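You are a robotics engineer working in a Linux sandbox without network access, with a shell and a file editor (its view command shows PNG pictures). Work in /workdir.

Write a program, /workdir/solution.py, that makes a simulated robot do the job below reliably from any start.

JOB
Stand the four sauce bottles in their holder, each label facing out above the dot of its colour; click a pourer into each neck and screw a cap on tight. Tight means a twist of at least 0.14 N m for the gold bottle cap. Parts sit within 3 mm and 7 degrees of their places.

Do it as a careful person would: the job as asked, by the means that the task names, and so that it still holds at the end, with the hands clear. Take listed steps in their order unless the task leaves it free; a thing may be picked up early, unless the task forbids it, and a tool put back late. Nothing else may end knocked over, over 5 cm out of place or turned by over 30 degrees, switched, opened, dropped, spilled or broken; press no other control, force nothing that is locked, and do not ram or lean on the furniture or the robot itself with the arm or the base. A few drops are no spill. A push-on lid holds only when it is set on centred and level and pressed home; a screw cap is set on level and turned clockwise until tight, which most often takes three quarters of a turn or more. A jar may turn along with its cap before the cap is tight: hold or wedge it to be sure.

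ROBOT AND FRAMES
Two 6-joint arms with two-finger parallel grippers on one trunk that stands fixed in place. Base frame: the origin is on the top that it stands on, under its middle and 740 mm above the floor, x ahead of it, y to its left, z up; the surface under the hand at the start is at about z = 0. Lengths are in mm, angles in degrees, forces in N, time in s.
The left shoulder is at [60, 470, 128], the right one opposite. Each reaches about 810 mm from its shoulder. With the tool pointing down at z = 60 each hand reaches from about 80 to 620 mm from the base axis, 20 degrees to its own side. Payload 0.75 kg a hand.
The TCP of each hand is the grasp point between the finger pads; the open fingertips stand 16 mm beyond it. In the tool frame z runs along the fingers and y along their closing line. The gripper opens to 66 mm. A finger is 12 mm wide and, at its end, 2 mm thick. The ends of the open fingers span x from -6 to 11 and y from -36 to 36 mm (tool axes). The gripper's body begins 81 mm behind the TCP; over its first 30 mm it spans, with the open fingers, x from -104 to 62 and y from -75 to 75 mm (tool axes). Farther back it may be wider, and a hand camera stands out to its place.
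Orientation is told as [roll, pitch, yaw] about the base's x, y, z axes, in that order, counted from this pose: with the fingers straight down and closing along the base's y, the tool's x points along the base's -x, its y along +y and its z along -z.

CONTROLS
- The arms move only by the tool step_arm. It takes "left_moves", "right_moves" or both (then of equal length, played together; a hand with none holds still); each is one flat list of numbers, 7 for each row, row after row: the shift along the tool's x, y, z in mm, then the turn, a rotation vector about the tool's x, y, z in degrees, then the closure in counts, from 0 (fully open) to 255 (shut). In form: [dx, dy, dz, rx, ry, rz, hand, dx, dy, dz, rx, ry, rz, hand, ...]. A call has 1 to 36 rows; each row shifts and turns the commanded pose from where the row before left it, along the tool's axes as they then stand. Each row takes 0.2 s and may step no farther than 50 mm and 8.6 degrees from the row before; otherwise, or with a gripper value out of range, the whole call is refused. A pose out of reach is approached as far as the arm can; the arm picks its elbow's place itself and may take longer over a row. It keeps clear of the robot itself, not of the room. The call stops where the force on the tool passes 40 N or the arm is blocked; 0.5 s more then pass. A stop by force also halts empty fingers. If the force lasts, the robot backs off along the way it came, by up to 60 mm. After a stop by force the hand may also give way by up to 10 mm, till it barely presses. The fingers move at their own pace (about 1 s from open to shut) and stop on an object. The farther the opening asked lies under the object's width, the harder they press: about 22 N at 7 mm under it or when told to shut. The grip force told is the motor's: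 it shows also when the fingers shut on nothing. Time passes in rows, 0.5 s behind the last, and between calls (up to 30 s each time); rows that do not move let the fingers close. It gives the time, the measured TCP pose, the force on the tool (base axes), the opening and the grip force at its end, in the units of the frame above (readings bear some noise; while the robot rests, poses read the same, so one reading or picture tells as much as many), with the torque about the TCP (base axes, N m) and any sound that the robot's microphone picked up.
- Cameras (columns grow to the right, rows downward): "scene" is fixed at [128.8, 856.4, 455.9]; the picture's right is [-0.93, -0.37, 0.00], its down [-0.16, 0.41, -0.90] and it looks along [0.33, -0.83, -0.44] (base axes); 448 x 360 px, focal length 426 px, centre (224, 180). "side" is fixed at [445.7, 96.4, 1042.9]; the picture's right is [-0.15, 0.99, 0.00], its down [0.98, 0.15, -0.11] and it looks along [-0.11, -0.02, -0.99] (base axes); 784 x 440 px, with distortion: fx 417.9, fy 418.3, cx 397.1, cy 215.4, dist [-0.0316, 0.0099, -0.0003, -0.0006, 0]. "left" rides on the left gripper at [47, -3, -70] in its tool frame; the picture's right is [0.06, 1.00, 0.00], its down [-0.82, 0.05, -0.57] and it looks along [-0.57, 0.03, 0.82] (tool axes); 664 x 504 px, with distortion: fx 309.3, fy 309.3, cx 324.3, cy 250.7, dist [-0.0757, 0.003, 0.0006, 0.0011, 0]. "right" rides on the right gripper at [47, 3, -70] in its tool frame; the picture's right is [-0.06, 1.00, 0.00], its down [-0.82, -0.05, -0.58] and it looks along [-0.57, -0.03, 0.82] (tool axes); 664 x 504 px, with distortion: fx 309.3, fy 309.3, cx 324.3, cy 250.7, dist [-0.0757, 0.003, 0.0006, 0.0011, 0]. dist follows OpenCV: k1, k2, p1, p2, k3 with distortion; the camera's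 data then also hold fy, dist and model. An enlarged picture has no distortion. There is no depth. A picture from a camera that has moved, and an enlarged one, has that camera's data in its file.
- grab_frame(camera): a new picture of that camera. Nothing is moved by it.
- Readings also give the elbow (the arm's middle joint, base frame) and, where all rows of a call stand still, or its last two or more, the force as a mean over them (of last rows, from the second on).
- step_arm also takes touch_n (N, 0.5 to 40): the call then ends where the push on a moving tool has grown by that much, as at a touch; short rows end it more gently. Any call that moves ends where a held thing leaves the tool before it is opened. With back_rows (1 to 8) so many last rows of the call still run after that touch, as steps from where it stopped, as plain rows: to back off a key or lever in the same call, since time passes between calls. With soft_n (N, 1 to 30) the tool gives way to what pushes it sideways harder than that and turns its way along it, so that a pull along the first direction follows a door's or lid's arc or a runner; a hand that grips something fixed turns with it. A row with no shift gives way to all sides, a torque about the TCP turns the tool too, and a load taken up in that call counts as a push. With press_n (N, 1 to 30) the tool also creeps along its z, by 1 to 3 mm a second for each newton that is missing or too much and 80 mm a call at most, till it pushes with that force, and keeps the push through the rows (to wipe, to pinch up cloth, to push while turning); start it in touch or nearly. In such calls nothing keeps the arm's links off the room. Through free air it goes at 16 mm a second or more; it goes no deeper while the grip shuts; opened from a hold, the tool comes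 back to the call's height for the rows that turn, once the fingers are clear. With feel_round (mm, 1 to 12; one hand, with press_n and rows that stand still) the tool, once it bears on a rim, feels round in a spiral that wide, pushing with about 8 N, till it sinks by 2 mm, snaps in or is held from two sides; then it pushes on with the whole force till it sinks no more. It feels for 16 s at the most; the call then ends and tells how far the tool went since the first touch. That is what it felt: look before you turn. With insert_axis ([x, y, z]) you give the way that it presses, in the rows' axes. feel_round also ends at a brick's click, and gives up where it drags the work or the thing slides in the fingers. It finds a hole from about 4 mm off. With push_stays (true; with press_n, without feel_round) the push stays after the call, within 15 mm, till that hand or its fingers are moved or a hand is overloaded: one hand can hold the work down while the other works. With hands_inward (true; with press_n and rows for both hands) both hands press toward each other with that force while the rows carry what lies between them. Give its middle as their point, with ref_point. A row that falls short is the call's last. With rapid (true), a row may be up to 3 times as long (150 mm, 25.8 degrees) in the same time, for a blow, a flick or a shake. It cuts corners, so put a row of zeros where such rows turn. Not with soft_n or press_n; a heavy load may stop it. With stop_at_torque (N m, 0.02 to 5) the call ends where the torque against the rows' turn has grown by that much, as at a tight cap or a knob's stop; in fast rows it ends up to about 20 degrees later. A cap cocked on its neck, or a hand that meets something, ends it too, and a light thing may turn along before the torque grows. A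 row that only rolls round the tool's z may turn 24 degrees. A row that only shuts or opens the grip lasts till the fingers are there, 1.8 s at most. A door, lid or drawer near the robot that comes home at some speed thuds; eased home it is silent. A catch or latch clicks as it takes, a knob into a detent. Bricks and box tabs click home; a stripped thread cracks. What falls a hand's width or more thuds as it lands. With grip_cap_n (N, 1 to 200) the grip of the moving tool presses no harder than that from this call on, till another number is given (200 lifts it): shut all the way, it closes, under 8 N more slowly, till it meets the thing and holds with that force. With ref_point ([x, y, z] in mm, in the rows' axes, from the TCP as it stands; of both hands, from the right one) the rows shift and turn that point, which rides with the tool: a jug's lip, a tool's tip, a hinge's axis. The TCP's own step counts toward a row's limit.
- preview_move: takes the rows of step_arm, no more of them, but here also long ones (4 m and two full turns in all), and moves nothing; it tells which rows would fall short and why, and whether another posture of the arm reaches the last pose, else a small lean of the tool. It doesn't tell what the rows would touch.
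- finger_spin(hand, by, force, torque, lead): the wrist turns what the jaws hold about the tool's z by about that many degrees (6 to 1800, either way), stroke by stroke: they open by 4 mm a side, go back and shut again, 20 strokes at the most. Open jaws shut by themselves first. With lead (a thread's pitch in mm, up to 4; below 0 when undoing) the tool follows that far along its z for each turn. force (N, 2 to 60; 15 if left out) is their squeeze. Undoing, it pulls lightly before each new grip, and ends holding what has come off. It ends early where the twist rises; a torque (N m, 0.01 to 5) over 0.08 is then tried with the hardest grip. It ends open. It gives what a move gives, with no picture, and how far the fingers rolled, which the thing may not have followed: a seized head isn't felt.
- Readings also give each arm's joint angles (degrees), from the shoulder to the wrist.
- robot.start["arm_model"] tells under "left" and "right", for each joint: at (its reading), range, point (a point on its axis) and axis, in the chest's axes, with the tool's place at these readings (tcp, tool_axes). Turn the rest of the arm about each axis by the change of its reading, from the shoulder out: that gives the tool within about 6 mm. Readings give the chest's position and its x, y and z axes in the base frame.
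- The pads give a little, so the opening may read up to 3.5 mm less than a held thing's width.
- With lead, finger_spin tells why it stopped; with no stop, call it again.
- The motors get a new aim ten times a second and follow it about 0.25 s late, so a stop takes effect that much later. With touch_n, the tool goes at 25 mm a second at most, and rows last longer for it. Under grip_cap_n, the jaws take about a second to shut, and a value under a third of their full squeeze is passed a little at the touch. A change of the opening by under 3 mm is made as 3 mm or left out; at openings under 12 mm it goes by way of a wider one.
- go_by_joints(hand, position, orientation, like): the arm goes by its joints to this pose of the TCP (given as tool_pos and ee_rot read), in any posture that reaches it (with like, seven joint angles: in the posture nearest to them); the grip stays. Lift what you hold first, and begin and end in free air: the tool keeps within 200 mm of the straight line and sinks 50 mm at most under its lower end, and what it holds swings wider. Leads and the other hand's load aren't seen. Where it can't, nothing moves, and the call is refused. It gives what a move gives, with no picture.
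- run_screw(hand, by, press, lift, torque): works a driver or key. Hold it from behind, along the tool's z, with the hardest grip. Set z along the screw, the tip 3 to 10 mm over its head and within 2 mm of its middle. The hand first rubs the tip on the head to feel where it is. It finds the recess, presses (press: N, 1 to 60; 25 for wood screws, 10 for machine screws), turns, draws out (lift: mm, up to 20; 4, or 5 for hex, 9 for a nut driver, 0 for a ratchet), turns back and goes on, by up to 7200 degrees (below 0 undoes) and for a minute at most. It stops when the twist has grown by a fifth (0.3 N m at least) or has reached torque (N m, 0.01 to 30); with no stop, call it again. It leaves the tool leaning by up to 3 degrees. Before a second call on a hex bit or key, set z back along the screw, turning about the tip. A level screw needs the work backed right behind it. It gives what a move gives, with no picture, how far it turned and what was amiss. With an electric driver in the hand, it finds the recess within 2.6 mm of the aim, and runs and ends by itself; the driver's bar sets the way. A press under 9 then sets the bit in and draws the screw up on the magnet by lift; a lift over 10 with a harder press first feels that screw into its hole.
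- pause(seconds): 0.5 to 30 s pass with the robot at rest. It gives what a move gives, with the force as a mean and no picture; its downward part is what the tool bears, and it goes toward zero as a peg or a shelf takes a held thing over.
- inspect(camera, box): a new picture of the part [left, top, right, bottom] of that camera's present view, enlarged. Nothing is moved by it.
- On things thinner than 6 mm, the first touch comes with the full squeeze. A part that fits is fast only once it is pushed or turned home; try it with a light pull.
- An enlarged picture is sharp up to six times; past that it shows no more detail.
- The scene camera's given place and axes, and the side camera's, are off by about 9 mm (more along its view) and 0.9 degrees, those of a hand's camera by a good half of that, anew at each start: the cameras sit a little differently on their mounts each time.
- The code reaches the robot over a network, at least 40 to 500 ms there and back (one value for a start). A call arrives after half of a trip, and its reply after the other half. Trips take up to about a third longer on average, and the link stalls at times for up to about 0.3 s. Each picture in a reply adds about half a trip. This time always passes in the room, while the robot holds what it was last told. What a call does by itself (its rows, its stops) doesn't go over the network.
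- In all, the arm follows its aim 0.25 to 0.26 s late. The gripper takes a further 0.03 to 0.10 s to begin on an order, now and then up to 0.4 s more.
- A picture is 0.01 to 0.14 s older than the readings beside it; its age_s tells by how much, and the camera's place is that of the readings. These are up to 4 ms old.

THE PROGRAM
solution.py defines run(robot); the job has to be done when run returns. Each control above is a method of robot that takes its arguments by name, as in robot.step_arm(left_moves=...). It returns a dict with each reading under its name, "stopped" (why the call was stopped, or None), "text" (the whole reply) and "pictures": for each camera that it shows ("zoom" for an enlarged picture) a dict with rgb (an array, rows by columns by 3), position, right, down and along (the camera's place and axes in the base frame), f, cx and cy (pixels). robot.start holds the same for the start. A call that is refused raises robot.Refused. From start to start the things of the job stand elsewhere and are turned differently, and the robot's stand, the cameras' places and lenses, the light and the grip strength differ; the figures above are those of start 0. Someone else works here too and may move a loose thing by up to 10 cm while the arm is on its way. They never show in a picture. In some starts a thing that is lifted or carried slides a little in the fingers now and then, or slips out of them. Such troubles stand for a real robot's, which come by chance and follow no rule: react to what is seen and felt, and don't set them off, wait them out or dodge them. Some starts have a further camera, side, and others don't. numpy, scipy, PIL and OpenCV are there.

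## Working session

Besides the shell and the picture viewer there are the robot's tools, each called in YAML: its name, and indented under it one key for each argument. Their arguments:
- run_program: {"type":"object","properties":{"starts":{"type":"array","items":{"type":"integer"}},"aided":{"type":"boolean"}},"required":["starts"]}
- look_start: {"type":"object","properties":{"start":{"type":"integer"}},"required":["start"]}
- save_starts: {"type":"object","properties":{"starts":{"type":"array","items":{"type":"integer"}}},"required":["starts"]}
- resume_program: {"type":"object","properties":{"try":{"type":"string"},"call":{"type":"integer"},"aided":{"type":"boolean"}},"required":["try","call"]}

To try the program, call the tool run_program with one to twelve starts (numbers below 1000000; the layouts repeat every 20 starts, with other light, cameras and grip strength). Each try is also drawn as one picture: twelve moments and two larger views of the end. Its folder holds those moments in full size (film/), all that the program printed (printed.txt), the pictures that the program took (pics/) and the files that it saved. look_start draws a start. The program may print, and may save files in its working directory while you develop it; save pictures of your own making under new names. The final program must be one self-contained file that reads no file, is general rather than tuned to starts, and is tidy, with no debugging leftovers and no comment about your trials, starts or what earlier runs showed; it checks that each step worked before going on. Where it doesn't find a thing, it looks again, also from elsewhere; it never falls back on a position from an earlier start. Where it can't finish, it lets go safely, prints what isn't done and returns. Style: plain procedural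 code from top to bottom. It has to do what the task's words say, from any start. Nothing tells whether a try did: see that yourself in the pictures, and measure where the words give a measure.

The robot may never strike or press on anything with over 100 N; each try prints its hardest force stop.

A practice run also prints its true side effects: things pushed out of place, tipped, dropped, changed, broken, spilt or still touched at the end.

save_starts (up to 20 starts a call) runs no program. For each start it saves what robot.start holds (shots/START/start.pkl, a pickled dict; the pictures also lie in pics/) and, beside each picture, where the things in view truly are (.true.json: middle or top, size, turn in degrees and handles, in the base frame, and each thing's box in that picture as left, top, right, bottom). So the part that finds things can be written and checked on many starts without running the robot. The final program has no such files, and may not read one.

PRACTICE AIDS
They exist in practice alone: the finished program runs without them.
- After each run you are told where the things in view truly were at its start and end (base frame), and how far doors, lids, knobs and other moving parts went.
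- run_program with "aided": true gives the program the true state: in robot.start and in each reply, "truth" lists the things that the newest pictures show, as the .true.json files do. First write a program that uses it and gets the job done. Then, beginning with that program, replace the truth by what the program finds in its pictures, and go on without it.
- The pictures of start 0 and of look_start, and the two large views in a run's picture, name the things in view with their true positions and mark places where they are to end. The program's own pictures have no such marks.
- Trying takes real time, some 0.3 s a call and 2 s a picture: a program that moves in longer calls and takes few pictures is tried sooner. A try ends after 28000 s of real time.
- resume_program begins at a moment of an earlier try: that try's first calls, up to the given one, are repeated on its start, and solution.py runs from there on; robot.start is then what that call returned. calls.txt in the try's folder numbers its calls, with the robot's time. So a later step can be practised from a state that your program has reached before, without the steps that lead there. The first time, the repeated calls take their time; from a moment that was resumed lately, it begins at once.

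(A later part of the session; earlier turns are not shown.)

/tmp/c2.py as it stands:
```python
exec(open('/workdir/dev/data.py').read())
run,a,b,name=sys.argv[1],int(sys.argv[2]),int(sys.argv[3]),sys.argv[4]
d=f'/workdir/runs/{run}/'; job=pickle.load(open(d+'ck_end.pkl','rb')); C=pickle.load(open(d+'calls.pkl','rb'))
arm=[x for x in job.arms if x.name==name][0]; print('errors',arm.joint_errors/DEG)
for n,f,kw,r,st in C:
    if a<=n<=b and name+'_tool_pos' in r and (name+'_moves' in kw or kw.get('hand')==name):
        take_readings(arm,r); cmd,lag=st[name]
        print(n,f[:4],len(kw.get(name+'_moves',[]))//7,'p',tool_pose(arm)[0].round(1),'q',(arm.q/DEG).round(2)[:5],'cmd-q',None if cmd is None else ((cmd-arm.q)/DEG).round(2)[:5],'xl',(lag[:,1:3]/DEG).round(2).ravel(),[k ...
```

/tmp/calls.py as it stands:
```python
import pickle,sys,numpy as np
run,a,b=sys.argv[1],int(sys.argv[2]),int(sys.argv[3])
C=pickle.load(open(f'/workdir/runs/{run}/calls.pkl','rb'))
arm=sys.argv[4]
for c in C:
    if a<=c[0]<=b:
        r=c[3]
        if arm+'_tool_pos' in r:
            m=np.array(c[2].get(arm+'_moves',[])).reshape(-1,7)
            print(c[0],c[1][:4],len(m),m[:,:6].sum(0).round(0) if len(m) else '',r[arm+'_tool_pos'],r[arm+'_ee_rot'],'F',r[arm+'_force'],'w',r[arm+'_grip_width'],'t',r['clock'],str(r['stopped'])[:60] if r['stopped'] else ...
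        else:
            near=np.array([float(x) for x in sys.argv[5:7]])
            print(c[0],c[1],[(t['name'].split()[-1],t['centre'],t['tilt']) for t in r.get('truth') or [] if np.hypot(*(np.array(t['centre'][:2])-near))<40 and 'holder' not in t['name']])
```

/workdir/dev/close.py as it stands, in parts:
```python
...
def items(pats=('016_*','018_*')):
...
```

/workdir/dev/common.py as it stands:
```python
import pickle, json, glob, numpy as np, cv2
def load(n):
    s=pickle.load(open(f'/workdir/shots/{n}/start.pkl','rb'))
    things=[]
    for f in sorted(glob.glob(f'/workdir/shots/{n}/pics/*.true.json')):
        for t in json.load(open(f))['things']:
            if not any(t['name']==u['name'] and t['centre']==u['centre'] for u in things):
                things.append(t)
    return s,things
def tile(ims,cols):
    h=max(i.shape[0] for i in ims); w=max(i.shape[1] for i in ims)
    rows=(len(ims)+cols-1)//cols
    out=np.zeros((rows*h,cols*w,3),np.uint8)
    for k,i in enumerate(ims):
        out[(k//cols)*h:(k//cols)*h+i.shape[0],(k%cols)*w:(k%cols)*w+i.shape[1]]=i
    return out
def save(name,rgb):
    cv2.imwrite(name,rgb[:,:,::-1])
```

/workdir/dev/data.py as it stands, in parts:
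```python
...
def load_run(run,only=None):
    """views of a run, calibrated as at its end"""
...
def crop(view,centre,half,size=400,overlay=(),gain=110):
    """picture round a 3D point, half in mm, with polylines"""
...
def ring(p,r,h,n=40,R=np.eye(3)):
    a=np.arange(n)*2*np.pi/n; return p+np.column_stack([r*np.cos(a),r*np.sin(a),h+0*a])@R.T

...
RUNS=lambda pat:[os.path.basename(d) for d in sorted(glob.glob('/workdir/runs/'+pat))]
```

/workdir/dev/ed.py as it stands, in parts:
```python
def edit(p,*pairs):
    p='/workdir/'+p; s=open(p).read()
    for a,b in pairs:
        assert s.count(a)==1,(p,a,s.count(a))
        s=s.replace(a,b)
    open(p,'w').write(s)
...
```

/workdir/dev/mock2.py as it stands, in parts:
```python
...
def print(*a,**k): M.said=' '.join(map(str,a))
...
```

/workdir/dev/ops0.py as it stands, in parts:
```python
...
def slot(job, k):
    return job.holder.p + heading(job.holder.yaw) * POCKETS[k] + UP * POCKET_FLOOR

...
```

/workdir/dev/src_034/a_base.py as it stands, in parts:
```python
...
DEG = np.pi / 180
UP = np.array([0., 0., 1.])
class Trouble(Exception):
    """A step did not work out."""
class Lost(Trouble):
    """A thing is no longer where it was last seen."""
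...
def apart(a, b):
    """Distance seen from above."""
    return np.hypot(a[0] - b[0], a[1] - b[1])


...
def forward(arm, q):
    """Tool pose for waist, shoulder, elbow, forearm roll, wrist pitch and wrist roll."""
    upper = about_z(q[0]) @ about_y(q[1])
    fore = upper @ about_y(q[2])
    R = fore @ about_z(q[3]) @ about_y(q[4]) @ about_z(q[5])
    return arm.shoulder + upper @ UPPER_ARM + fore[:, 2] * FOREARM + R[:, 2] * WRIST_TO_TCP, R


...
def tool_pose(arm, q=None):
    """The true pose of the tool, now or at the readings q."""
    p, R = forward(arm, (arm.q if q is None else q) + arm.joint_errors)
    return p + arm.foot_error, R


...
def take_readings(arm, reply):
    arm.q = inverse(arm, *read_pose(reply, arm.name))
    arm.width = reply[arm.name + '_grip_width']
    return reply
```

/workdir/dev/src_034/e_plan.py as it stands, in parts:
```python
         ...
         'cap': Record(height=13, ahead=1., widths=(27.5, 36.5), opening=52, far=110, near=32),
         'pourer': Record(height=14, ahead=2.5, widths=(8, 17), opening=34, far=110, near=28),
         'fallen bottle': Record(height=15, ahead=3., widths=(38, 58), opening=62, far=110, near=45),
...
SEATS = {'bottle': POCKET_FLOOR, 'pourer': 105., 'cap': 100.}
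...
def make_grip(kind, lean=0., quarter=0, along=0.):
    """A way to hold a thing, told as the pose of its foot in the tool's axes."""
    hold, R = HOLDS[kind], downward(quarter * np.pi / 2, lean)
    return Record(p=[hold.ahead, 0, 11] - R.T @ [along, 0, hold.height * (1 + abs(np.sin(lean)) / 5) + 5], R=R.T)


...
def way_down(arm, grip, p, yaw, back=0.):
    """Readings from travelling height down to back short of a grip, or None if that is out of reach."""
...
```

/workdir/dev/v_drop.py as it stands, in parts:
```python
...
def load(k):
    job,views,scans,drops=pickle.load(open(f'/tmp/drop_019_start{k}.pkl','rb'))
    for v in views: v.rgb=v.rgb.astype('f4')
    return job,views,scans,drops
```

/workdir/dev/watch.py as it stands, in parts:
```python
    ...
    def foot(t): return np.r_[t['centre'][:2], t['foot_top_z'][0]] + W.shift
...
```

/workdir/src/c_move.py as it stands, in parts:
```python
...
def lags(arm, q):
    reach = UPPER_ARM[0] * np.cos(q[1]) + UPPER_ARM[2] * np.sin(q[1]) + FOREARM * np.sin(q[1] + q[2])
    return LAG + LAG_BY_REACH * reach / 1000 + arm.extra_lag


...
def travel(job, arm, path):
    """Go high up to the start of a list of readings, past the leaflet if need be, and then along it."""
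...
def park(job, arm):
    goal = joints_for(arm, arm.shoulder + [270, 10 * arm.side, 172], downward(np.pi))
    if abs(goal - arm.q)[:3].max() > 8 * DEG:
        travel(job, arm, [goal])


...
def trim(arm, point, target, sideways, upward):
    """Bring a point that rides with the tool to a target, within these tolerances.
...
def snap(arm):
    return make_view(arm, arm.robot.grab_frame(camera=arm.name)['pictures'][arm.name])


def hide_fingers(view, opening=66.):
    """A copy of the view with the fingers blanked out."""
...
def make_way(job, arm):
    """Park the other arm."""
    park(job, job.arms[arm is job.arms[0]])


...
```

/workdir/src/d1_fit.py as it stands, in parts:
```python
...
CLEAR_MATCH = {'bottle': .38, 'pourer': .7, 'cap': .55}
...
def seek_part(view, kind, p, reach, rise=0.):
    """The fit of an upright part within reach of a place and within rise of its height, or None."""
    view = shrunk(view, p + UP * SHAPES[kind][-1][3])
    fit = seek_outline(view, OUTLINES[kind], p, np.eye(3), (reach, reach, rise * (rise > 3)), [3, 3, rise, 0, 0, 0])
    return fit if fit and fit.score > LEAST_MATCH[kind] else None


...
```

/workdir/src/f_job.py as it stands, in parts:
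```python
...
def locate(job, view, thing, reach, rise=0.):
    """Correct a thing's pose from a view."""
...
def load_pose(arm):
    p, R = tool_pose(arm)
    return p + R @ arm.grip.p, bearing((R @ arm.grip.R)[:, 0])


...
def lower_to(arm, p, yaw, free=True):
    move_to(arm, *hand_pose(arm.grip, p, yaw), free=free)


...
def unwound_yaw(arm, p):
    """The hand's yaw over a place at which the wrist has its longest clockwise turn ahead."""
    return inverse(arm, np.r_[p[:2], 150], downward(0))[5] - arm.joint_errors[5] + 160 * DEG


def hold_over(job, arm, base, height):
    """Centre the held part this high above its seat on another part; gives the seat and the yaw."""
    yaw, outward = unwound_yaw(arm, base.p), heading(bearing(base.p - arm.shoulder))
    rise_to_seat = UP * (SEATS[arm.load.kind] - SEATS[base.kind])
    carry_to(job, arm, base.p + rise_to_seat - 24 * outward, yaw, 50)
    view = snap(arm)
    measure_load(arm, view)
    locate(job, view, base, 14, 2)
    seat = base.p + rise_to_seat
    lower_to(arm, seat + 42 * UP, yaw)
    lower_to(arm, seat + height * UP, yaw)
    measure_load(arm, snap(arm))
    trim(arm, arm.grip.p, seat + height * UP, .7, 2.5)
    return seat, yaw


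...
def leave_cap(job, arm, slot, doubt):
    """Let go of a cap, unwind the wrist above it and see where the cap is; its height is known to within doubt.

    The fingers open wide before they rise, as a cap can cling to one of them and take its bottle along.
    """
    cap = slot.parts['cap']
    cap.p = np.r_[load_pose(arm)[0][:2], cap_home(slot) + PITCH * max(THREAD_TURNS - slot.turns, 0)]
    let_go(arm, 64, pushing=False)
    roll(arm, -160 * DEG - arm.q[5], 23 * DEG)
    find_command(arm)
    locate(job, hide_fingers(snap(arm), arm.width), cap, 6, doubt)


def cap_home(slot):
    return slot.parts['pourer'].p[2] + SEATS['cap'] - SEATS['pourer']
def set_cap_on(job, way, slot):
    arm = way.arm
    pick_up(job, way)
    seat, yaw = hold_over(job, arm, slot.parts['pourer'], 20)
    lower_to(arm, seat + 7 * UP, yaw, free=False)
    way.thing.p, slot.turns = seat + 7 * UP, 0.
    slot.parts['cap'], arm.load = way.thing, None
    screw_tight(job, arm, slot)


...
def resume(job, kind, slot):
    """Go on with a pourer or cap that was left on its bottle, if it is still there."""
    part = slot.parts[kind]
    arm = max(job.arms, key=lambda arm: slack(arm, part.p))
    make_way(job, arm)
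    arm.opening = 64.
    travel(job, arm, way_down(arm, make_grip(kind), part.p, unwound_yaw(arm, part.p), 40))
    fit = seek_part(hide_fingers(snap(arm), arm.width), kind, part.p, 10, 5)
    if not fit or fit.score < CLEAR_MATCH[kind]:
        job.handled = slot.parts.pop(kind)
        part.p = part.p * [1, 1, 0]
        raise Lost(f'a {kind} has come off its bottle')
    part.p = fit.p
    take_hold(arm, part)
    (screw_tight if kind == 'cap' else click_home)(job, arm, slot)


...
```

```bash
cd /workdir; python3 /tmp/c2.py 035_start248 300 527 left | cut -c1-200 | tail -32; python3 - <<'E'
import pickle
C=pickle.load(open('/workdir/runs/035_start248/calls.pkl','rb'))
for c in C:
    if c[0] in(526,528): print(c[3]['text'][:1500])
E
```

```text
305 step 4 p [490.3 244.9  30. ] q [-26.92  32.11  81.65  -1.86  66.34] cmd-q [-0.11 -0.08 -0.65  0.18 -0.12] xl [-0.14 -0.18  0.03 -0.12] [] 
306 step 2 p [490.1 244.7  29.8] q [-26.91  32.11  81.69  -1.97  66.3 ] cmd-q [-0.12 -0.09 -0.7   0.29 -0.08] xl [-0.14 -0.18  0.03 -0.12] [] 
307 step 12 p [487.7 245.7 192.2] q [-26.96  25.61  60.74  -1.9   94.07] cmd-q [-0.07  0.17 -1.93  0.23  0.63] xl [-0.14 -0.18  0.03 -0.12] [] 
308 step 15 p [237.6  16.5  65.8] q [-67.87  29.64  78.58  -2.    71.84] cmd-q [ 0.15 -0.24  0.3   0.3  -0.7 ] xl [-0.14 -0.5   0.03 -0.12] [] 
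310 step 6 p [237.1  19.3  43.3] q [-67.75  30.61  81.49  -2.17  67.85] cmd-q [ 0.34  0.21 -0.57  0.43 -0.23] xl [-0.14 -0.5   0.03 -0.12] [] 
311 step 5 p [238.   18.4  29.4] q [-67.71  31.83  82.27  -2.1   65.75] cmd-q [ 0.3   0.23 -0.66  0.36  0.02] xl [-0.14 -0.5   0.26 -0.37] [] 
312 step 7 p [237.   24.   41.9] q [-67.63  31.51  80.24  -1.94  70.69] cmd-q [ 0.22  0.55  1.36  0.2  -4.92] xl [-0.14 -0.5   0.26 -0.37] [] 
313 step 11 p [238.7  25.6 189.9] q [-67.36  25.52  61.34  -1.97  94.81] cmd-q None xl [-0.14 -0.5   0.26 -0.37] [] 
314 go_b 0 p [238.6  25.5 190.9] q [-67.37  25.46  61.24  -1.98  94.86] cmd-q None xl [-0.14 -0.5   0.26 -0.37] [] 
315 step 15 p [331.8 479.2 301.1] q [  2.66 -15.13  92.1   -1.85 103.24] cmd-q [ 0.32 -1.78  0.03 -0.02  0.5 ] xl [-0.14 -0.5   0.26 -0.37] [] 
322 step 8 p [167.  338.5 319.1] q [-41.25 -28.39  99.9  -10.09 116.59] cmd-q [-0.01 -0.84 -0.12 -0.09  0.19] xl [-0.14 -0.5   0.26 -0.37] [] 
324 step 9 p [168.8  84.9 317.1] q [-68.46  13.98  54.82 -13.03 114.77] cmd-q [ 0.01 -0.17 -0.74 -0.33  0.04] xl [-0.14 -0.5   0.26 -0.37] [] 
326 step 7 p [344.  137.4 314.5] q [-44.55  17.52  49.93 -11.71 109.39] cmd-q [ 0.13 -0.15 -0.75  0.04 -0.36] xl [-0.14 -0.5   0.26 -0.37] [] 
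328 step 6 p [478.9 183.1 291.2] q [-30.33  19.48  53.65 -10.52  88.61] cmd-q [-0.01 -0.72  1.09  0.05 -1.12] xl [-0.14 -0.5   0.26 -0.37] [] 
330 step 8 p [492.4 406.9 314.4] q [ -6.62  13.24  56.22  -4.09 102.46] cmd-q [ 0.18 -1.9  -0.21  0.04  0.18] xl [-0.14 -0.5   0.26 -0.37] [] 
332 step 5 p [378.8 388.1 320. ] q [-12.19   3.98  67.93  -4.65 118.95] cmd-q [-0.25 -1.98  0.28 -0.18  0.07] xl [-0.14 -0.5   0.26 -0.37] [] 
334 step 5 p [331.7 482.1 303.6] q [  3.27 -15.12  91.6   -1.85 103.56] cmd-q [-0.29 -1.8   0.54  0.17 -0.48] xl [-0.14 -0.5   0.26 -0.37] [] 
355 step 19 p [203.5  -8.4 139.6] q [-70.11  31.04  62.09  -8.14  89.36] cmd-q [ 0.13 -0.35  0.33 -0.13 -0.21] xl [-0.14 -0.5   0.26 -0.37] [] 
357 step 8 p [195.2  -6.9  56.7] q [-70.79  33.62  73.82  -8.82  75.27] cmd-q [-0.16 -0.34 -0.01 -0.13 -0.14] xl [-0.14 -0.5   0.26 -0.37] [] 
359 step 6 p [191.   -7.2  29.8] q [-71.32  35.27  76.35  -8.84  71.03] cmd-q [-0.03 -0.33  0.15 -0.29 -0.15] xl [-0.14 -0.5   0.11 -0.21] [] 
360 step 4 p [191.4  -4.1  26.9] q [-71.33  35.46  76.6   -8.37  71.33] cmd-q [-0.02 -0.52 -0.1   0.13  0.48] xl [-0.14 -0.5   0.04 -0.06] [] 
361 step 4 p [191.9  -5.8  30.7] q [-71.34  35.48  75.77  -8.34  72.08] cmd-q [-0.01 -0.54 -0.84  0.1   0.23] xl [-0.14 -0.5   0.04 -0.06] [] 
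362 step 2 p [192.   -6.3  31.4] q [-71.33  35.46  75.67  -8.37  72.12] cmd-q [-0.02 -0.52 -0.73  0.13  0.2 ] xl [-0.14 -0.5   0.04 -0.06] [] 
363 step 13 p [191.7  -7.1 199.7] q [-71.39  30.86  50.89  -8.17 101.  ] cmd-q [ 0.04 -0.27 -0.7  -0.17  0.14] xl [-0.14 -0.5   0.04 -0.06] [] 
364 step 14 p [243.6  16.6  65.9] q [-66.95  34.99  69.55  -2.62  82.44] cmd-q [ 0.   -0.28 -0.15  0.05  0.13] xl [-0.14 -0.22  0.04 -0.06] [] 
366 step 6 p [241.   15.6  43.3] q [-67.31  36.37  71.61  -2.59  78.99] cmd-q [-0.01 -0.32 -0.09 -0.39  0.08] xl [-0.14 -0.22  0.04 -0.06] [] 
367 step 5 p [241.9  16.8  31.7] q [-67.02  36.9   72.98  -2.92  76.94] cmd-q [ 0.04  0.03 -0.5  -0.06  0.36] xl [-0.14 -0.22  0.02 -0.1 ] [] 
368 step 7 p [242.1  15.9  51.8] q [-67.    37.26  68.48  -2.99  83.1 ] cmd-q [ 0.02 -0.33  4.    0.   -5.79] xl [-0.14 -0.22  0.02 -0.1 ] [] 
369 step 10 p [244.5  15.2 182.9] q [-66.85  34.95  47.22  -2.84 106.28] cmd-q None xl [-0.14 -0.22  0.02 -0.1 ] [] 
370 go_b 0 p [244.3  15.2 183.6] q [-66.84  34.84  47.28  -2.92 106.22] cmd-q None xl [-0.14 -0.22  0.02 -0.1 ] [] 
371 step 16 p [330.7 479.3 302. ] q [  2.77 -15.23  92.02  -1.95 103.52] cmd-q [ 0.21 -1.68  0.38  0.27 -0.2 ] xl [-0.14 -0.22  0.02 -0.1 ] [] 
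526 step 23 p [271.1 -73.5 139.4] q [-67.99  48.26  31.31  -2.19  94.03] cmd-q [-0.68 -1.77  2.66  0.58 -1.43] xl [-0.14 -0.22  0.02 -0.1 ] [] 
clock: 1147.2
left_tool_pos: [270.6, -71.3, 139.2]
left_ee_rot: [5.9, -3.3, -147.8]
left_force: [-2.9, 7.6, 0.5]
left_ft_torque: [0.08, 0.06, -0.06]
left_grip_width: 65.7
left_grasp_force: 0.1
left_joint angles: [68.0, 48.4, 0.0, 31.1, 2.1, 94.1, -79.4]
left_elbow: [158.9, 224.9, 283.1]
right_tool_pos: [328.2, -484.6, 300.2]
right_ee_rot: [-2.3, 0.2, -2.0]
right_force: [6.4, 0.1, 3.7]
right_ft_torque: [-0.03, -0.11, 0.03]
right_grip_width: 64.0
right_grasp_force: 0.1
right_joint angles: [-1.4, -15.6, 0.0, 92.7, -2.4, 103.1, 0.0]
right_elbow: [37.2, -469.1, 433.0]
left joints allow a turn about the tool's z of: [90.0, -250.0]
chest position: [-0.0, 0.1, 127.9]
chest axes: [[1.0, 0.0, 0.0], [0.0, 1.0, 0.0], [0.0, 0.0, 1.0]]
clock: 1149.8
left_tool_pos: [268.8, -76.7, 64.1]
left_ee_rot: [-0.3, -2.1, -147.6]
left_force: [-9.8, 23.9, -3.9]
left_mean force: [-8.84, 22.89, -2.96]
left_ft_torque: [-0.25, -0.09, -0.01]
left_grip_width: 51.7
left_grasp_force: 0.1
left_joint angles: [68.4, 58.1, 0.0, 26.7, 2.1, 95.2, -79.1]
left_elbow: [165.0, 204.1, 236.0]
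right_tool_pos: [327.9, -484.6, 300.1]
right_ee_rot: [-2.3, 0.2, -2.0]
right_force: [5.1, 1.1, 3.0]
right_mean force: [5.66, 0.34, 3.02]
right_ft_torque: [-0.08, -0.07, 0.02]
right_grip_width: 64.0
right_grasp_force: 0.1
right_joint angles: [-1.4, -15.6, 0.0, 92.8, -2.4, 103.1, 0.0]
right_elbow: [37.2, -469.1, 433.0]
left joints allow a turn about the tool's z of: [90.0, -250.0]
chest position: [-0.0, 0.1, 127.9]
chest axes: [[1.0, 0.0, 0.0], [0.0, 1.0, 0.0], [0.0, 0.0, 1.0]]
```

```bash
cd /workdir; cat > /tmp/c3.py <<'E'
exec(open('/workdir/dev/data.py').read())
d='/workdir/runs/035_start248/'; job=pickle.load(open(d+'ck_end.pkl','rb')); C=pickle.load(open(d+'calls.pkl','rb'))
arm=job.arms[0]; last=None
for n,f,kw,r,st in C:
    if 371<=n<=526 and 'left_tool_pos' in r:
        take_readings(arm,r)
        if last is None or abs(arm.q-last).max()>.1*DEG: print(n,f,[k for k in kw],(arm.q/DEG).round(2),r['left_tool_pos'],str(r['stopped'])[:80])
        last=arm.q.copy()
E
python3 /tmp/c3.py
```

```text
371 step_arm ['left_moves'] [  2.77 -15.23  92.02  -1.95 103.52   0.01] [329.6, 476.4, 302.0] None
372 step_arm ['right_moves'] [  2.81 -15.32  92.18  -1.95 103.45   0.06] [329.2, 476.6, 301.6] None
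374 step_arm ['right_moves'] [  2.74 -15.46  92.33  -1.85 103.34   0.02] [328.8, 476.6, 301.5] None
379 step_arm ['right_moves'] [  2.79 -15.63  92.39  -1.85 103.36   0.07] [328.1, 476.8, 302.0] None
389 step_arm ['right_moves'] [  2.93 -15.71  92.22  -1.95 103.4    0.08] [328.1, 477.1, 303.2] None
526 step_arm ['left_moves'] [-67.99  48.26  31.31  -2.19  94.03  79.36] [270.6, -71.3, 139.2] None
```

```bash
cd /workdir; cat > /tmp/c4.py <<'E'
exec(open('/workdir/dev/data.py').read())
out=[]
for run in RUNS('03[1345]*'):
    d=f'/workdir/runs/{run}/'
    try: job=pickle.load(open(d+'ck_end.pkl','rb')); C=pickle.load(open(d+'calls.pkl','rb'))
    except Exception: continue
    for arm in job.arms:
        name=arm.name; bad=False; since=[]
        for n,f,kw,r,st in C:
            if name+'_tool_pos' not in r: continue
            mine=name+'_moves' in kw or kw.get('hand')==name
            if not mine:
                since.append(f[:2]+('P' if 'press_n' in kw else '')+('T' if 'stop_at_torque' in kw else '')+('S' if r['stopped'] else '')); continue
            take_readings(arm,r); cmd=st[name][0]
            if cmd is None: bad=False; since=[]; continue
            rows=np.array(kw.get(name+'_moves',[0]*7)).reshape(-1,7)
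            if len(rows)<8 or rows[-2,:6].any()==0 and len(rows)<10: continue
            arm.extra_lag=0*arm.extra_lag; L=lags(arm,arm.q); d_=cmd-arm.q
            ex=(d_-np.clip(d_,L[0],L[1]))/DEG
            off=forward(arm,cmd)[0]-forward(arm,cmd-ex*DEG)[0]
            out.append((run,n,name,arm.q[2]/DEG,ex,off,sorted(set(since)),len(rows))); since=[]
import collections
g=collections.defaultdict(list)
for o in out: g[' '.join(o[6])].append(o)
for k,v in sorted(g.items(),key=lambda x:-len(x[1]))[:12]:
    e=np.array([o[4] for o in v]); print('%-28s'%k,len(v),'p90 |ex|',np.percentile(abs(e),90,axis=0),'p90 off',np.percentile([np.linalg.norm(o[5]) for o in v],90).round(1))
print([ (o[0][4:],o[1],round(o[3]),o[4][1:3].round(1).tolist(),o[6]) for o in out if o[4][2]>2 and o[3]<45][:25])
E
python3 /tmp/c4.py
```

```text
                             5423 p90 |ex| [  0.22   0.36   0.69   0.12   0.56 309.96] p90 off 4.0
go st                        400 p90 |ex| [0.26 0.24 0.65 0.05 0.51 0.3 ] p90 off 3.4
st                           397 p90 |ex| [0.32 0.27 0.54 0.24 0.37 0.34] p90 off 2.8
go st stPS                   90 p90 |ex| [0.49 0.24 1.31 0.24 0.68 0.27] p90 off 6.1
go st stT stTS               65 p90 |ex| [0.28 0.42 1.02 0.04 0.64 0.26] p90 off 4.8
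go st stPS stT stTS          31 p90 |ex| [0.56 0.68 1.89 0.42 0.78 0.31] p90 off 4.9
go st stS                    12 p90 |ex| [2.28 0.48 0.26 0.56 0.36 2.34] p90 off 4.9
go st stP stPS               2 p90 |ex| [0.06 0.   1.01 0.   0.36 0.  ] p90 off 5.8
go st stP stPS stT stTS      2 p90 |ex| [0.3  1.13 1.4  0.23 0.63 0.34] p90 off 4.7
go st stP                    1 p90 |ex| [0.26 0.   0.   0.19 0.   0.26] p90 off 1.4
go st stT                    1 p90 |ex| [0.   0.   0.32 0.07 0.   0.  ] p90 off 1.6
[('start160', 269, 32, [0.0, 2.3], []), ('start164', 507, 42, [-1.7, 2.6], ['go', 'st', 'stPS', 'stT', 'stTS']), ('start164', 516, 29, [-2.3, 2.8], []), ('start164', 294, 34, [0.0, 2.1], ['go', 'st', 'stPS']), ('start212', 280, 30, [0.0, 2.2], []), ('start217', 726, 28, [0.0, 3.2], ['go', 'st', 'stT', 'stTS']), ('start225', 92, 32, [-10.7, 2.3], []), ('start242', 471, 29, [-1.7, 2.8], []), ('start248', 526, 31, [0.0, 2.6], ['go', 'st', 'stPS', 'stT', 'stTS']), ('start248', 530, 34, [-1.8, 3.4], []), ('start248', 537, 31, [-1.7, 3.1], []), ('start248', 538, 43, [-1.8, 3.1], []), ('start248', 549, 40, [-0.6, 2.5], [])]
```

```bash
cd /workdir; cat > /tmp/c5.py <<'E'
import glob,re,numpy as np
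num=lambda s:np.array([float(x) for x in s.split()])
rows=[]
for f in sorted(glob.glob('runs/03[1345]*/say.txt')):
    st=0
    for l in open(f):
        if 'PICK cap' in l: st=1; lc=[]
        elif 'PICK' in l or 'SET DOWN' in l: st=0
        elif st==1 and 'locate pourer' in l: base=num(re.search(r'\[(.*?)\]',l)[1]); st=2
        elif st==2 and ' trim ' in l: tr=num(re.search(r'\[(.*?)\]',l)[1])
        elif st==2 and 'stop_at_torque' in l: foot=num(re.search(r'foot \[(.*?)\]',l)[1]); st=3
        elif st>=3 and 'locate cap' in l:
            c=num(re.search(r'\[(.*?)\]',l)[1]); sc=float(re.search(r'\] ([\d.]+) ',l)[1]); m=re.search(r'tilt (\d+)',l)
            rows.append((f[5:-8],int(l.split()[0]),st,np.hypot(*tr[:2]),tr[2],np.hypot(*(foot-base)[:2]),foot[2]-base[2]+5,np.hypot(*(c-base)[:2]),c[2]-base[2]+5,sc,int(m[1]) if m else -1)); st+=1
A=np.array([r[2:] for r in rows]); F=A[A[:,0]==3]
np.set_printoptions(precision=1,suppress=True,linewidth=200)
print('cols: trim_xy trim_z foot_xy foot_z cap_xy cap_z score tilt',len(F))
for q in (0,1,50,90,99,100): print(q,np.percentile(F[:,1:],q,axis=0),np.percentile(A[A[:,0]>3][:,5:],q,axis=0))
for r in rows:
    if r[2]==3 and (r[5]>4 or r[6]>11) or r[7]>4.5 or r[-1]>6: print(r[0],r[1],r[2],np.array(r[3:]))
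E
python3 /tmp/c5.py
```

```text
cols: trim_xy trim_z foot_xy foot_z cap_xy cap_z score tilt 189
0 [ 0.1 -6.5  0.1  4.2  0.   3.9  0.5  0. ] [ 0.  -2.1  0.5  0. ]
1 [ 0.1 -2.6  0.1  4.3  0.1  4.2  0.5  0. ] [ 0.1 -1.7  0.6  0. ]
50 [0.5 0.5 0.9 5.9 0.7 5.8 0.8 0. ] [1.  1.3 0.8 0. ]
90 [0.9 2.  1.6 7.2 1.6 7.9 0.9 0. ] [1.8 3.8 0.9 0. ]
99 [1.6 2.5 2.8 9.1 2.5 8.9 0.9 0. ] [2.8 6.  0.9 0. ]
100 [ 1.8  3.   6.4 15.5 11.7  9.3  0.9 26. ] [2.9 7.1 0.9 0. ]
035_start248 553 3 [ 1.3 -6.5  6.4 15.5 11.7  3.9  0.6 26. ]
```

```bash
cd /workdir; python3 /tmp/c2.py 035_start242 455 480 left | cut -c1-120;  python3 /tmp/c2.py 035_start242 455 480 right | cut -c1-120; python3 /tmp/c2.py 033_start212 270 290 left | cut -c1-120;python3 /tmp/c2.py 033_start212 270 290 right | cut -c1-120
```

```text
errors [ 1.73  0.42 -0.09 -2.92  3.2   1.32]
455 step 4 p [223.6 148.  127.6] q [-65.09   3.7  104.78   2.63  67.73] cmd-q None xl [-0.06  0.06 -0.12 -0.02] [] 
456 step 1 p [223.5 148.2 127.6] q [-65.09   3.69 104.79   2.61  67.78] cmd-q None xl [-0.06  0.06 -0.12 -0.02] [] 
457 step 9 p [221.5 151.5 148.1] q [-65.04   2.9  101.72   2.45  73.25] cmd-q None xl [-0.06  0.06 -0.12 -0.02] [] 
458 step 7 p [221.1 150.5 151.7] q [-65.16   2.61 101.36   2.43  73.5 ] cmd-q None xl [-0.06  0.06 -0.12 -0.02] [] 
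459 go_b 0 p [221.5 150.5 151.9] q [-65.16   2.62 101.32   2.54  73.52] cmd-q None xl [-0.06  0.06 -0.12 -0.02] [] 
461 step 5 p [221.  151.1 181.5] q [-65.22   1.41  97.06   2.61  79.05] cmd-q [ 0.06 -1.86 -0.83 -0.18  0.23] xl [-0.06 
462 step 14 p [330.7 479.8 297.4] q [ -0.56 -15.98  93.53   2.57  98.87] cmd-q [-0.09 -1.47 -1.29  0.17  0.82] xl [-0.01
480 step 19 p [241.7 -21.9 147.8] q [-71.72  36.19  50.99   2.96  88.44] cmd-q [-0.14 -1.67 -0.    0.15 -0.15] xl [-0.01
errors [-0.47 -0.1  -0.63  4.58 -0.5   2.96]
463 step 22 p [383.1 -31.9 148.5] q [51.91 44.25 37.89  2.37 98.92] cmd-q [ 0.09 -2.77  1.82 -0.16 -1.03] xl [-0.19  0.2
465 step 9 p [376.1 -27.2  62.7] q [52.68 44.45 53.99  2.65 83.21] cmd-q [ 0.1  -1.04  1.06 -0.04 -0.36] xl [-0.19  0.27
467 step 7 p [370.6 -25.8  30.4] q [53.28 45.89 57.57  2.59 78.68] cmd-q [-0.06 -1.21  1.67  0.14 -0.88] xl [-0.19  0.27
468 step 4 p [369.2 -31.1  28. ] q [53.34 45.99 57.81  1.77 79.72] cmd-q [-0.13 -1.32  1.42  0.05 -0.41] xl [-0.19  0.27
469 step 4 p [370.5 -29.5  27.1] q [53.34 46.1  57.78  1.77 79.13] cmd-q [-0.13 -1.43  1.46  0.04 -0.59] xl [-0.19  0.27
470 step 2 p [370.4 -29.7  26.7] q [53.34 46.07 57.91  1.77 79.02] cmd-q [-0.12 -1.4   1.32  0.04 -0.48] xl [-0.19  0.27
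471 step 14 p [373.4 -25.8 194.5] q [ 53.27  43.94  29.48   2.02 104.57] cmd-q [-0.1  -4.33  2.82  0.13 -1.31] xl [-0.19
472 step 12 p [241.  -22.5  60.4] q [67.1  27.51 84.37 -0.28 64.45] cmd-q [ 0.03 -1.22  1.46  0.33 -0.68] xl [-0.19  0.2
474 step 6 p [240.8 -23.5  37.3] q [67.03 29.12 86.41 -0.03 60.86] cmd-q [-0.17 -1.17  1.36  0.26 -0.69] xl [-0.19  0.27
475 step 5 p [241.9 -22.8  27.1] q [66.86 29.91 87.24  0.34 58.81] cmd-q [ 0.01 -1.16  1.38 -0.02 -0.58] xl [-0.19  0.27
476 step 7 p [238.8 -30.7  41.7] q [66.72 28.71 86.12  0.37 63.68] cmd-q [ 0.15  0.04  2.51 -0.05 -5.45] xl [-0.19  0.27
477 step 11 p [238.3 -31.4 194.5] q [66.79 21.34 68.07 -0.29 87.63] cmd-q None xl [-0.19  0.27 -0.62  0.5 ] [] 
478 go_b 0 p [238.5 -31.5 194.9] q [66.8  21.29 68.08 -0.37 87.61] cmd-q None xl [-0.19  0.27 -0.62  0.5 ] [] 
479 step 16 p [ 329.3 -482.5  299.7] q [ -0.8  -15.52  93.49  -4.79 103.13] cmd-q [ 0.27 -1.47  0.29  0.02  0.14] xl [-0
errors [ 1.6  -0.22  0.42 -3.9  -1.62 -1.88]
272 step 13 p [530.7 231.9 152.7] q [-28.76  36.04  51.03   3.91  92.83] cmd-q [-0.08 -1.53  0.8  -0.11 -0.39] xl [ 0.07
274 step 9 p [530.9 233.2  55.4] q [-28.61  39.89  62.89   3.85  79.01] cmd-q [ 0.09 -0.82  0.52 -0.07 -0.51] xl [ 0.07 
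276 step 6 p [532.1 233.8  28.4] q [-28.6   41.65  65.     4.13  75.09] cmd-q [-0.16 -1.15  0.97 -0.04 -0.74] xl [ 0.07 
277 step 4 p [529.9 232.7  30.6] q [-28.64  41.76  64.37   3.66  76.35] cmd-q [-0.12 -1.27  0.18 -0.06 -0.21] xl [ 0.07 
278 step 4 p [530.3 233.   30.7] q [-28.63  41.79  64.31   3.77  76.38] cmd-q [-0.13 -1.29  0.25  0.32 -0.64] xl [ 0.07 
279 step 2 p [530.9 233.4  30.6] q [-28.6   41.79  64.31   3.87  76.27] cmd-q [-0.16 -1.29  0.25  0.23 -0.53] xl [ 0.07 
280 step 12 p [532.8 231.8 197.3] q [-28.77  42.7   30.36   4.19 109.25] cmd-q [ 0.01 -2.33  2.24 -0.09 -1.32] xl [ 0.07
281 step 19 p [240.7  19.3  66.4] q [-70.3   30.89  76.6    4.84  74.37] cmd-q [-0.4  -0.74  0.72  0.16 -0.66] xl [ 0.07
283 step 6 p [239.2  19.1  43.1] q [-70.3   32.33  78.83   4.43  70.58] cmd-q [-0.32 -0.78  0.52  0.13 -0.33] xl [ 0.07 
284 step 5 p [239.5  19.1  30.8] q [-70.33  33.25  79.74   4.62  68.69] cmd-q [-0.29 -0.7   0.53  0.34 -0.34] xl [ 0.07 
285 step 7 p [236.6  23.   42.3] q [-70.55  33.27  77.4    4.76  73.69] cmd-q [-0.07 -0.72  2.88  0.2  -5.34] xl [ 0.07 
286 step 11 p [236.5  22.  191.4] q [-70.54  27.81  57.59   4.56  97.82] cmd-q None xl [ 0.07 -0.15 -0.51  0.49] [] 
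287 go_b 0 p [236.4  22.2 191.5] q [-70.58  27.79  57.59   4.65  97.88] cmd-q None xl [ 0.07 -0.15 -0.51  0.49] [] 
288 step 19 p [328.3 477.1 296.5] q [ -0.79 -15.53  93.47   3.88 103.89] cmd-q [ 0.73 -1.21 -0.35 -0.19  0.57] xl [ 0.07
errors [-0.93  0.33 -0.96  3.92 -1.58 -0.96]
270 step 5 p [ 362.4 -115.3  184.3] q [50.48 21.47 69.19 -3.35 90.96] cmd-q [-0.04 -2.29 -0.74 -0.03  0.04] xl [-0.09 -0
271 step 29 p [ 330.8 -480.4  303.7] q [ -0.49 -15.88  92.89  -4.02 104.47] cmd-q [-0.11 -1.41  0.12 -0.1   0.15] xl [-0
289 step 21 p [238.9  21.  158.8] q [71.04 34.31 52.94 -3.99 93.02] cmd-q [ 0.11 -0.71 -0.36 -0.04 -0.12] xl [-0.09 -0.1
```

```bash
cd /workdir; python3 /tmp/calls.py 035_start247 192 196 right 435 -8 | cut -c1-200; python3 /tmp/calls.py 035_start251 308 313 left 615 245 | cut -c1-200; grep -c "missed a pourer" runs/03*/say.txt | grep -v ":0"; grep -h "PICK pourer" runs/03[1345]*/say.txt | awk '{print $(NF-2)}' | sort -n | uniq -c; cat > /tmp/v.py <<'E'
exec(open('/workdir/dev/data.py').read())
ims=[]
for run,n,p in (('035_start247',193,(434,-9,0)),('035_start251',309,(617,242,0))):
    job,views=load_run(run,only=[n]); v=views[0]; p=np.array(p,float); ims.append(crop(v,p+UP*15,45,420,[(ring(p,13,10.6),(255,0,0))]))
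save('view/a.png',tile(ims,2))
E
python3 /tmp/v.py
```

```text
192 step 8 [-2.  6. 82. -0.  0. -0.] [436.4, -13.5, 58.0] [-2.1, -6.7, 45.7] F [2.7, 2.8, 4.8] w 33.5 t 386.1   []
193 grab_frame [('pourer', [435.0, -12.0, 12.0], 0)]
194 step 6 [ 1.  1. 29.  0. -0. -0.] [438.2, -11.7, 30.1] [-2.2, -6.5, 45.9] F [1.1, 1.7, 4.9] w 33.5 t 388.4   []
195 step 2 [0. 0. 0. 0. 0. 0.] [437.5, -12.0, 25.0] [-2.2, -6.5, 46.0] F [10.4, 12.4, 6.0] w 19.2 t 389.9   []
196 step 7 [  0.   0. -36.   0.   0.   0.] [432.2, -17.9, 34.9] [-2.7, -4.1, 45.9] F [1.8, 0.4, -6.7] w 35.2 t 392.0   []
308 step 8 [ 1.  2. 87. -2. -3.  0.] [609.5, 256.7, 60.9] [0.3, 4.3, 124.0] F [5.0, -1.6, 5.3] w 33.9 t 613.3   []
309 grab_frame [('pourer', [612.0, 249.0, 12.0], 0)]
310 step 6 [ 1.  1. 28. -0.  0.  0.] [609.9, 254.1, 31.9] [0.3, 4.3, 123.9] F [4.5, -1.8, 4.8] w 33.9 t 615.2   []
311 step 4 [ 0. -0.  3.  0.  0. -0.] [610.3, 253.8, 28.3] [0.3, 4.3, 123.9] F [4.9, -0.5, 4.7] w 33.9 t 616.6   []
312 step 2 [0. 0. 0. 0. 0. 0.] [610.1, 253.3, 25.0] [0.1, 4.5, 123.6] F [19.0, -6.7, 9.2] w 19.1 t 618.0   []
313 step 7 [  0.   0. -36.   0.   0.   0.] [606.6, 254.8, 46.5] [1.3, 3.0, 123.5] F [-11.7, 4.2, -4.7] w 35.1 t 620.1   []
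runs/031_start164/say.txt:1
runs/035_start247/say.txt:1
runs/035_start251/say.txt:1
    245 0
     15 7
     14 14
     13 21
      1 28
      1 35
```

```bash
cd /workdir; cat > /tmp/c6.py <<'E'
exec(open('/workdir/dev/data.py').read())
out=[]
for run in RUNS('03[1345]*'):
    d=f'/workdir/runs/{run}/'
    try: job=pickle.load(open(d+'ck_end.pkl','rb')); C=pickle.load(open(d+'calls.pkl','rb'))
    except Exception: continue
    for arm in job.arms:
        name=arm.name; prev=None
        for n,f,kw,r,st in C:
            if name+'_moves' not in kw: continue
            take_readings(arm,r); p,R=tool_pose(arm); m=kw[name+'_moves']; tip=(p+R@[3,0,16])[2]
            if len(m)==14 and m[-1]==255 and prev and 30<prev[1]<37 and p[2]<60:
                out.append((run,n,prev[0],tip,arm.width,r[name+'_grasp_force'],r['clock']-prev[2],np.arccos(-R[2,2])/DEG,apart(p,arm.shoulder),r[name+'_force']))
            prev=(tip,arm.width,r['clock'])
A=np.array([o[2:9] for o in out]); print(len(A),'tip before, after, width, force, dt, lean, dist')
for q in (0,2,10,50,90,100): print(q,np.percentile(A,q,axis=0),np.percentile(A[:,1]-A[:,0],q).round(1))
for o in out:
    if o[3]-o[2]<-1.8 or o[4]>12.6 or o[3]<11.5: print(o[0],o[1],np.array(o[2:9]),o[9])
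E
python3 /tmp/c6.py
```

```text
278 tip before, after, width, force, dt, lean, dist
0 [ 10.89   8.43  11.7   20.3    1.3    0.02 146.76] -5.1
2 [ 11.5   10.52  11.85  21.65   1.3    0.04 162.53] -2.6
10 [ 12.63  11.71  11.9   25.24   1.4    0.09 254.33] -1.6
50 [ 14.22  13.53  12.1   32.6    1.5    0.3  464.72] -0.5
90 [ 15.84  15.3   12.2   33.3    1.7    9.1  550.35] 0.2
100 [ 20.91  23.17  19.8   33.7    2.1   35.33 618.78] 2.3
031_start135 235 [ 10.92   8.43  12.2   32.9    1.4    0.21 538.05] [7.3, -1.8, 6.7]
031_start135 329 [ 11.1   11.1   12.2   33.2    1.4   21.31 569.45] [-2.3, 1.6, 6.0]
031_start135 344 [ 16.8   14.12  12.2   33.6    1.5    0.05 511.69] [-2.7, -3.9, 2.7]
031_start163 336 [ 14.58  12.58  11.9   31.6    1.4    0.34 535.48] [-5.2, -8.7, 2.1]
031_start164 322 [ 13.61  11.78  19.8   32.9    1.7   21.11 419.48] [5.1, 0.1, 7.2]
031_start173 591 [ 11.9   10.68  12.1   25.1    1.7    0.64 146.76] [-4.5, 1.6, 4.7]
031_start178 211 [ 12.27  10.96  12.2   27.7    1.5    0.18 362.72] [1.7, -2.2, 8.3]
031_start178 233 [ 13.73  11.88  12.    28.5    1.4    0.36 443.12] [-1.7, 1.6, 3.1]
031_start178 252 [ 11.42  11.04  12.2   27.8    1.5   20.65 288.35] [-2.1, 3.9, 3.4]
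033_start207 381 [ 12.62  10.93  12.1   33.1    1.3    0.25 407.92] [-2.8, 3.2, 2.6]
033_start207 414 [ 11.47  10.86  12.1   33.     1.4    0.29 444.18] [2.4, -1.9, 7.5]
033_start215 362 [ 11.6    9.91  12.1   33.1    1.7    0.09 443.77] [4.1, -2.5, 6.9]
033_start215 449 [ 12.2   11.1   12.1   32.8    1.6    0.84 517.78] [4.1, -0.3, 5.1]
033_start222 210 [ 11.58  11.3   12.2   33.     1.7    0.48 356.24] [-0.9, 2.1, 3.3]
033_start222 264 [ 11.54  11.17  12.2   33.2    1.6    0.26 499.22] [0.5, -1.9, 6.7]
033_start224 295 [ 14.75  12.86  12.1   28.7    1.3    0.1  551.68] [-6.0, -5.4, 2.2]
034_start221 398 [ 12.89  11.2   12.2   26.1    1.6    0.12 399.12] [2.6, -4.0, 6.6]
034_start221 431 [ 15.5   11.85  12.2   25.8    1.4    0.53 524.66] [-4.3, -13.1, 1.5]
034_start226 253 [ 16.15  12.68  11.9   33.5    1.5    0.38 513.72] [1.7, 3.9, 6.8]
034_start228 274 [ 15.14  12.64  12.    30.3    1.6    0.23 524.61] [-0.4, 0.1, 4.3]
034_start230 230 [ 15.8   13.79  11.9   33.2    1.5    0.14 447.  ] [0.6, 0.9, 5.4]
034_start231 388 [ 15.14  12.17  12.    32.9    1.5    0.42 547.49] [3.2, 9.9, 6.8]
034_start231 427 [ 15.88  13.95  12.    32.7    1.5    0.37 549.74] [-1.1, -5.7, 5.0]
034_start233 256 [ 13.66  11.04  12.2   33.2    1.4    0.46 495.4 ] [-4.2, 3.2, 3.7]
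034_start233 271 [ 13.12  11.22  12.2   32.6    1.4    0.62 544.49] [-0.6, -2.2, 3.7]
035_start242 300 [ 12.39  10.27  12.2   29.8    1.4    0.09 498.58] [5.2, -4.2, 7.2]
035_start242 319 [ 16.95  15.04  12.2   30.     1.4    0.14 463.05] [2.3, 3.3, 5.9]
035_start243 225 [ 14.49  12.42  12.2   33.     1.8    0.15 546.44] [3.3, 5.5, 6.4]
035_start245 212 [ 11.45  11.49  11.9   32.7    1.6    0.47 308.5 ] [-0.9, -0.7, 5.0]
035_start245 252 [ 14.39  12.28  11.9   33.5    1.5    0.12 476.49] [-6.1, 4.3, 3.0]
035_start246 347 [ 13.64  11.67  12.2   28.1    1.3    0.51 491.08] [0.9, 0.5, 3.1]
035_start247 349 [ 10.89  10.39  12.    32.5    1.6    0.49 441.46] [5.6, -2.8, 7.0]
035_start247 195 [ 14.73   9.63  19.2   32.8    1.5    6.87 594.43] [10.4, 12.4, 6.0]
035_start247 251 [ 13.49  11.67  12.    33.     1.5    0.39 528.74] [-4.1, -6.2, 4.3]
035_start247 364 [ 11.83  10.62  12.    32.8    1.5    0.1  477.43] [1.3, 2.1, 5.2]
035_start249 245 [ 12.06  10.64  12.2   22.2    1.5    0.27 429.06] [-5.4, 1.2, 2.1]
035_start251 312 [ 13.32  10.06  19.1   32.7    1.4    7.16 599.56] [19.0, -6.7, 9.2]
035_start251 289 [ 14.19  11.74  12.1   33.1    1.4    0.36 551.56] [-2.3, -8.5, 2.9]
```

View /workdir/view/a.png

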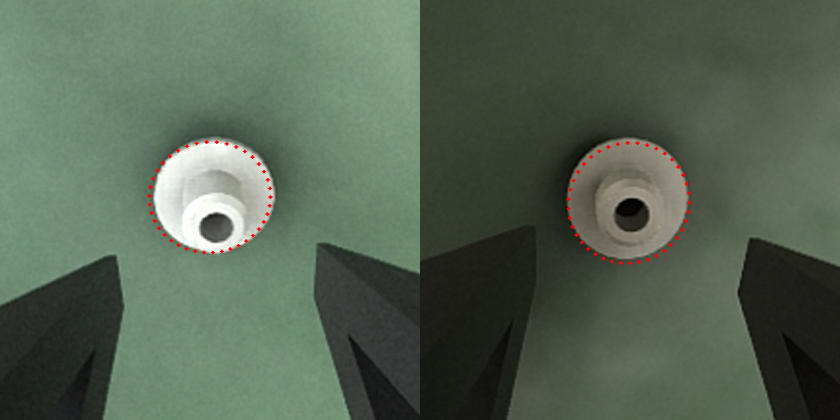

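```bash
cd /workdir; cat > /tmp/e.py <<'E'
exec(open('/workdir/dev/ed.py').read())
edit('src/e_plan.py',("'pourer': Record(height=14,","'pourer': Record(height=15,"))
edit('src/c_move.py',('''    """Park the other arm."""
    park(job, job.arms[arm is job.arms[0]])
''','''    """Park the other arm; its aim may shift while it waits."""
    other = job.arms[arm is job.arms[0]]
    park(job, other)
    other.command = None
'''))
edit('src/f_job.py',
('''    trim(arm, arm.grip.p, seat + height * UP, .7, 2.5)
''','''    if np.linalg.norm(trim(arm, arm.grip.p, seat + height * UP, .7, 2.5)) > 4.5:
        raise Trouble(f'a {arm.load.kind} cannot be centred over its bottle')
'''),
('''    locate(job, hide_fingers(snap(arm), arm.width), cap, 6, doubt)
''','''    locate(job, hide_fingers(snap(arm), arm.width), cap, 6, doubt)
    if apart(cap.p, slot.parts['pourer'].p) > 5:
        raise Trouble('a cap sits askew on its bottle')
'''),
('''    lower_to(arm, seat + 7 * UP, yaw, free=False)
''','''    lower_to(arm, seat + 7 * UP, yaw, free=False)
    if apart(load_pose(arm)[0], seat) > 4.5 or load_pose(arm)[0][2] > seat[2] + 13:
        raise Trouble('a cap does not go over its pourer')
'''),
('''    """Go on with a pourer or cap that was left on its bottle, if it is still there."""
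    part = slot.parts[kind]
''','''    """Go on with a pourer or cap that was left on its bottle, unless its seat is seen to be bare."""
    part, base = slot.parts[kind], slot.parts['pourer' if kind == 'cap' else 'bottle']
'''),
('''    travel(job, arm, way_down(arm, make_grip(kind), part.p, unwound_yaw(arm, part.p), 40))
    fit = seek_part(hide_fingers(snap(arm), arm.width), kind, part.p, 10, 5)
    if not fit or fit.score < CLEAR_MATCH[kind]:
        job.handled = slot.parts.pop(kind)
        part.p = part.p * [1, 1, 0]
        raise Lost(f'a {kind} has come off its bottle')
    part.p = fit.p
''','''    part.p = np.r_[base.p[:2], SEATS[kind] + 6]
    travel(job, arm, way_down(arm, make_grip(kind), part.p, unwound_yaw(arm, part.p), 40))
    view = hide_fingers(snap(arm), arm.width)
    fit, bare = seek_part(view, kind, part.p, 8, 8), seek_part(view, base.kind, base.p, 8)
    if fit and fit.score > CLEAR_MATCH[kind] and apart(fit.p, base.p) < 5:
        part.p = fit.p
    elif bare and bare.score > CLEAR_MATCH[base.kind]:
        job.handled = slot.parts.pop(kind)
        part.p[2] = 0
        raise Lost(f'a {kind} has come off its bottle')
    else:
        slot.turns = 0.
'''))
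E
python3 /tmp/e.py; ls runs/035_start248/ck_5*; cat mk.sh; ./mk.sh --ck runs/035_start248/ck_560.pkl;  cat /tmp/m0.txt | grep -E "Not|\{|\(.*\[" | cut -c1-200; wc -l /tmp/m0.txt
```

```text
runs/035_start248/ck_522.pkl
runs/035_start248/ck_560.pkl
runs/035_start248/ck_589.pkl
#!/bin/bash
# mk.sh [plain|--ck file]
cd /workdir
if [ "$1" = plain ]; then python3 dev/build.py src/*.py; else python3 dev/build.py src/*.py dev/spy.py dev/watch.py "$@"; fi
30 /tmp/m0.txt
```

resume_program:
  try: "runs/035_start248"
  call: 560
  aided: true

```text
start 248: the program ran to its end; ended at 2878 s after 654 calls; force stops 0; side effects: none; picture: runs/036_start248/film.png
truly, at the start (base frame, mm): oak bottle holder middle [375.0, -82.0, 16.0], turned 90.0 degrees; chocolate sauce bottle middle [413.0, -309.0, 52.0], turned -3.0 degrees; raspberry sauce bottle middle [148.0, 73.0, 52.0], turned 56.0 degrees; lemon sauce bottle middle [185.0, -105.0, 52.0], turned 173.0 degrees; blueberry sauce bottle middle [350.0, 128.0, 52.0], turned 47.0 degrees; white pourer middle [127.0, 247.0, 12.0], turned -169.0 degrees; white pourer middle [488.0, 246.0, 12.0], turned 84.0 degrees; white pourer middle [458.0, -81.0, 12.0], turned -165.0 degrees; white pourer middle [203.0, 212.0, 12.0], turned 52.0 degrees; gold bottle cap middle [266.0, -74.0, 16.0], turned 15.0 degrees; gold bottle cap middle [214.0, -224.0, 16.0], turned 16.0 degrees; gold bottle cap middle [486.0, -452.0, 16.0], turned -80.0 degrees; gold bottle cap middle [268.0, -266.0, 16.0], turned 3.0 degrees; bottling leaflet middle [604.0, -120.0, 133.0], turned -92.0 degrees
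truly, at the end (base frame, mm): oak bottle holder middle [375.0, -82.0, 16.0], turned 90.0 degrees; chocolate sauce bottle middle [375.0, -193.0, 62.0], turned 88.0 degrees; raspberry sauce bottle middle [375.0, -119.0, 62.0], turned 87.0 degrees; lemon sauce bottle middle [375.0, -45.0, 62.0], turned 88.0 degrees; blueberry sauce bottle middle [375.0, 29.0, 62.0], turned 87.0 degrees; white pourer middle [375.0, -119.0, 117.0], turned -63.0 degrees; white pourer middle [375.0, -45.0, 117.0], turned 148.0 degrees; white pourer middle [375.0, -193.0, 117.0], turned -114.0 degrees; white pourer middle [375.0, 29.0, 117.0], turned -151.0 degrees; gold bottle cap middle [375.0, 29.0, 116.0], turned -71.0 degrees; gold bottle cap middle [375.0, -119.0, 116.0], turned 163.0 degrees; gold bottle cap middle [375.0, -45.0, 116.0], turned 134.0 degrees; gold bottle cap middle [375.0, -193.0, 116.0], turned -141.0 degrees
Not done: the cap at the blue dot - troubles: the right arm was stopped: stopped in row 6 (right hand): the held thing left the tool; the commanded pose is now the measured one; a pourer is not where it was; a cap is not where it was; a cap does not come tight; a cap does not come tight; a cap does not come tight; a cap does not come tight; a cap does not come tight; a cap does not come tight; a cap does not come tight; a cap does not come tight
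troubles: ['the right arm was stopped: stopped in row 6 (right hand): the held thing left the tool; the commanded pose is now the measured one', 'a pourer is not where it was', 'a cap is not where it was', 'a cap does not come tight', 'a cap does not come tight', 'a cap does not come tight', 'a cap does not come tight', 'a cap does not come tight', 'a cap does not come tight', 'a cap does not come tight', 'a cap does not come tight']
```

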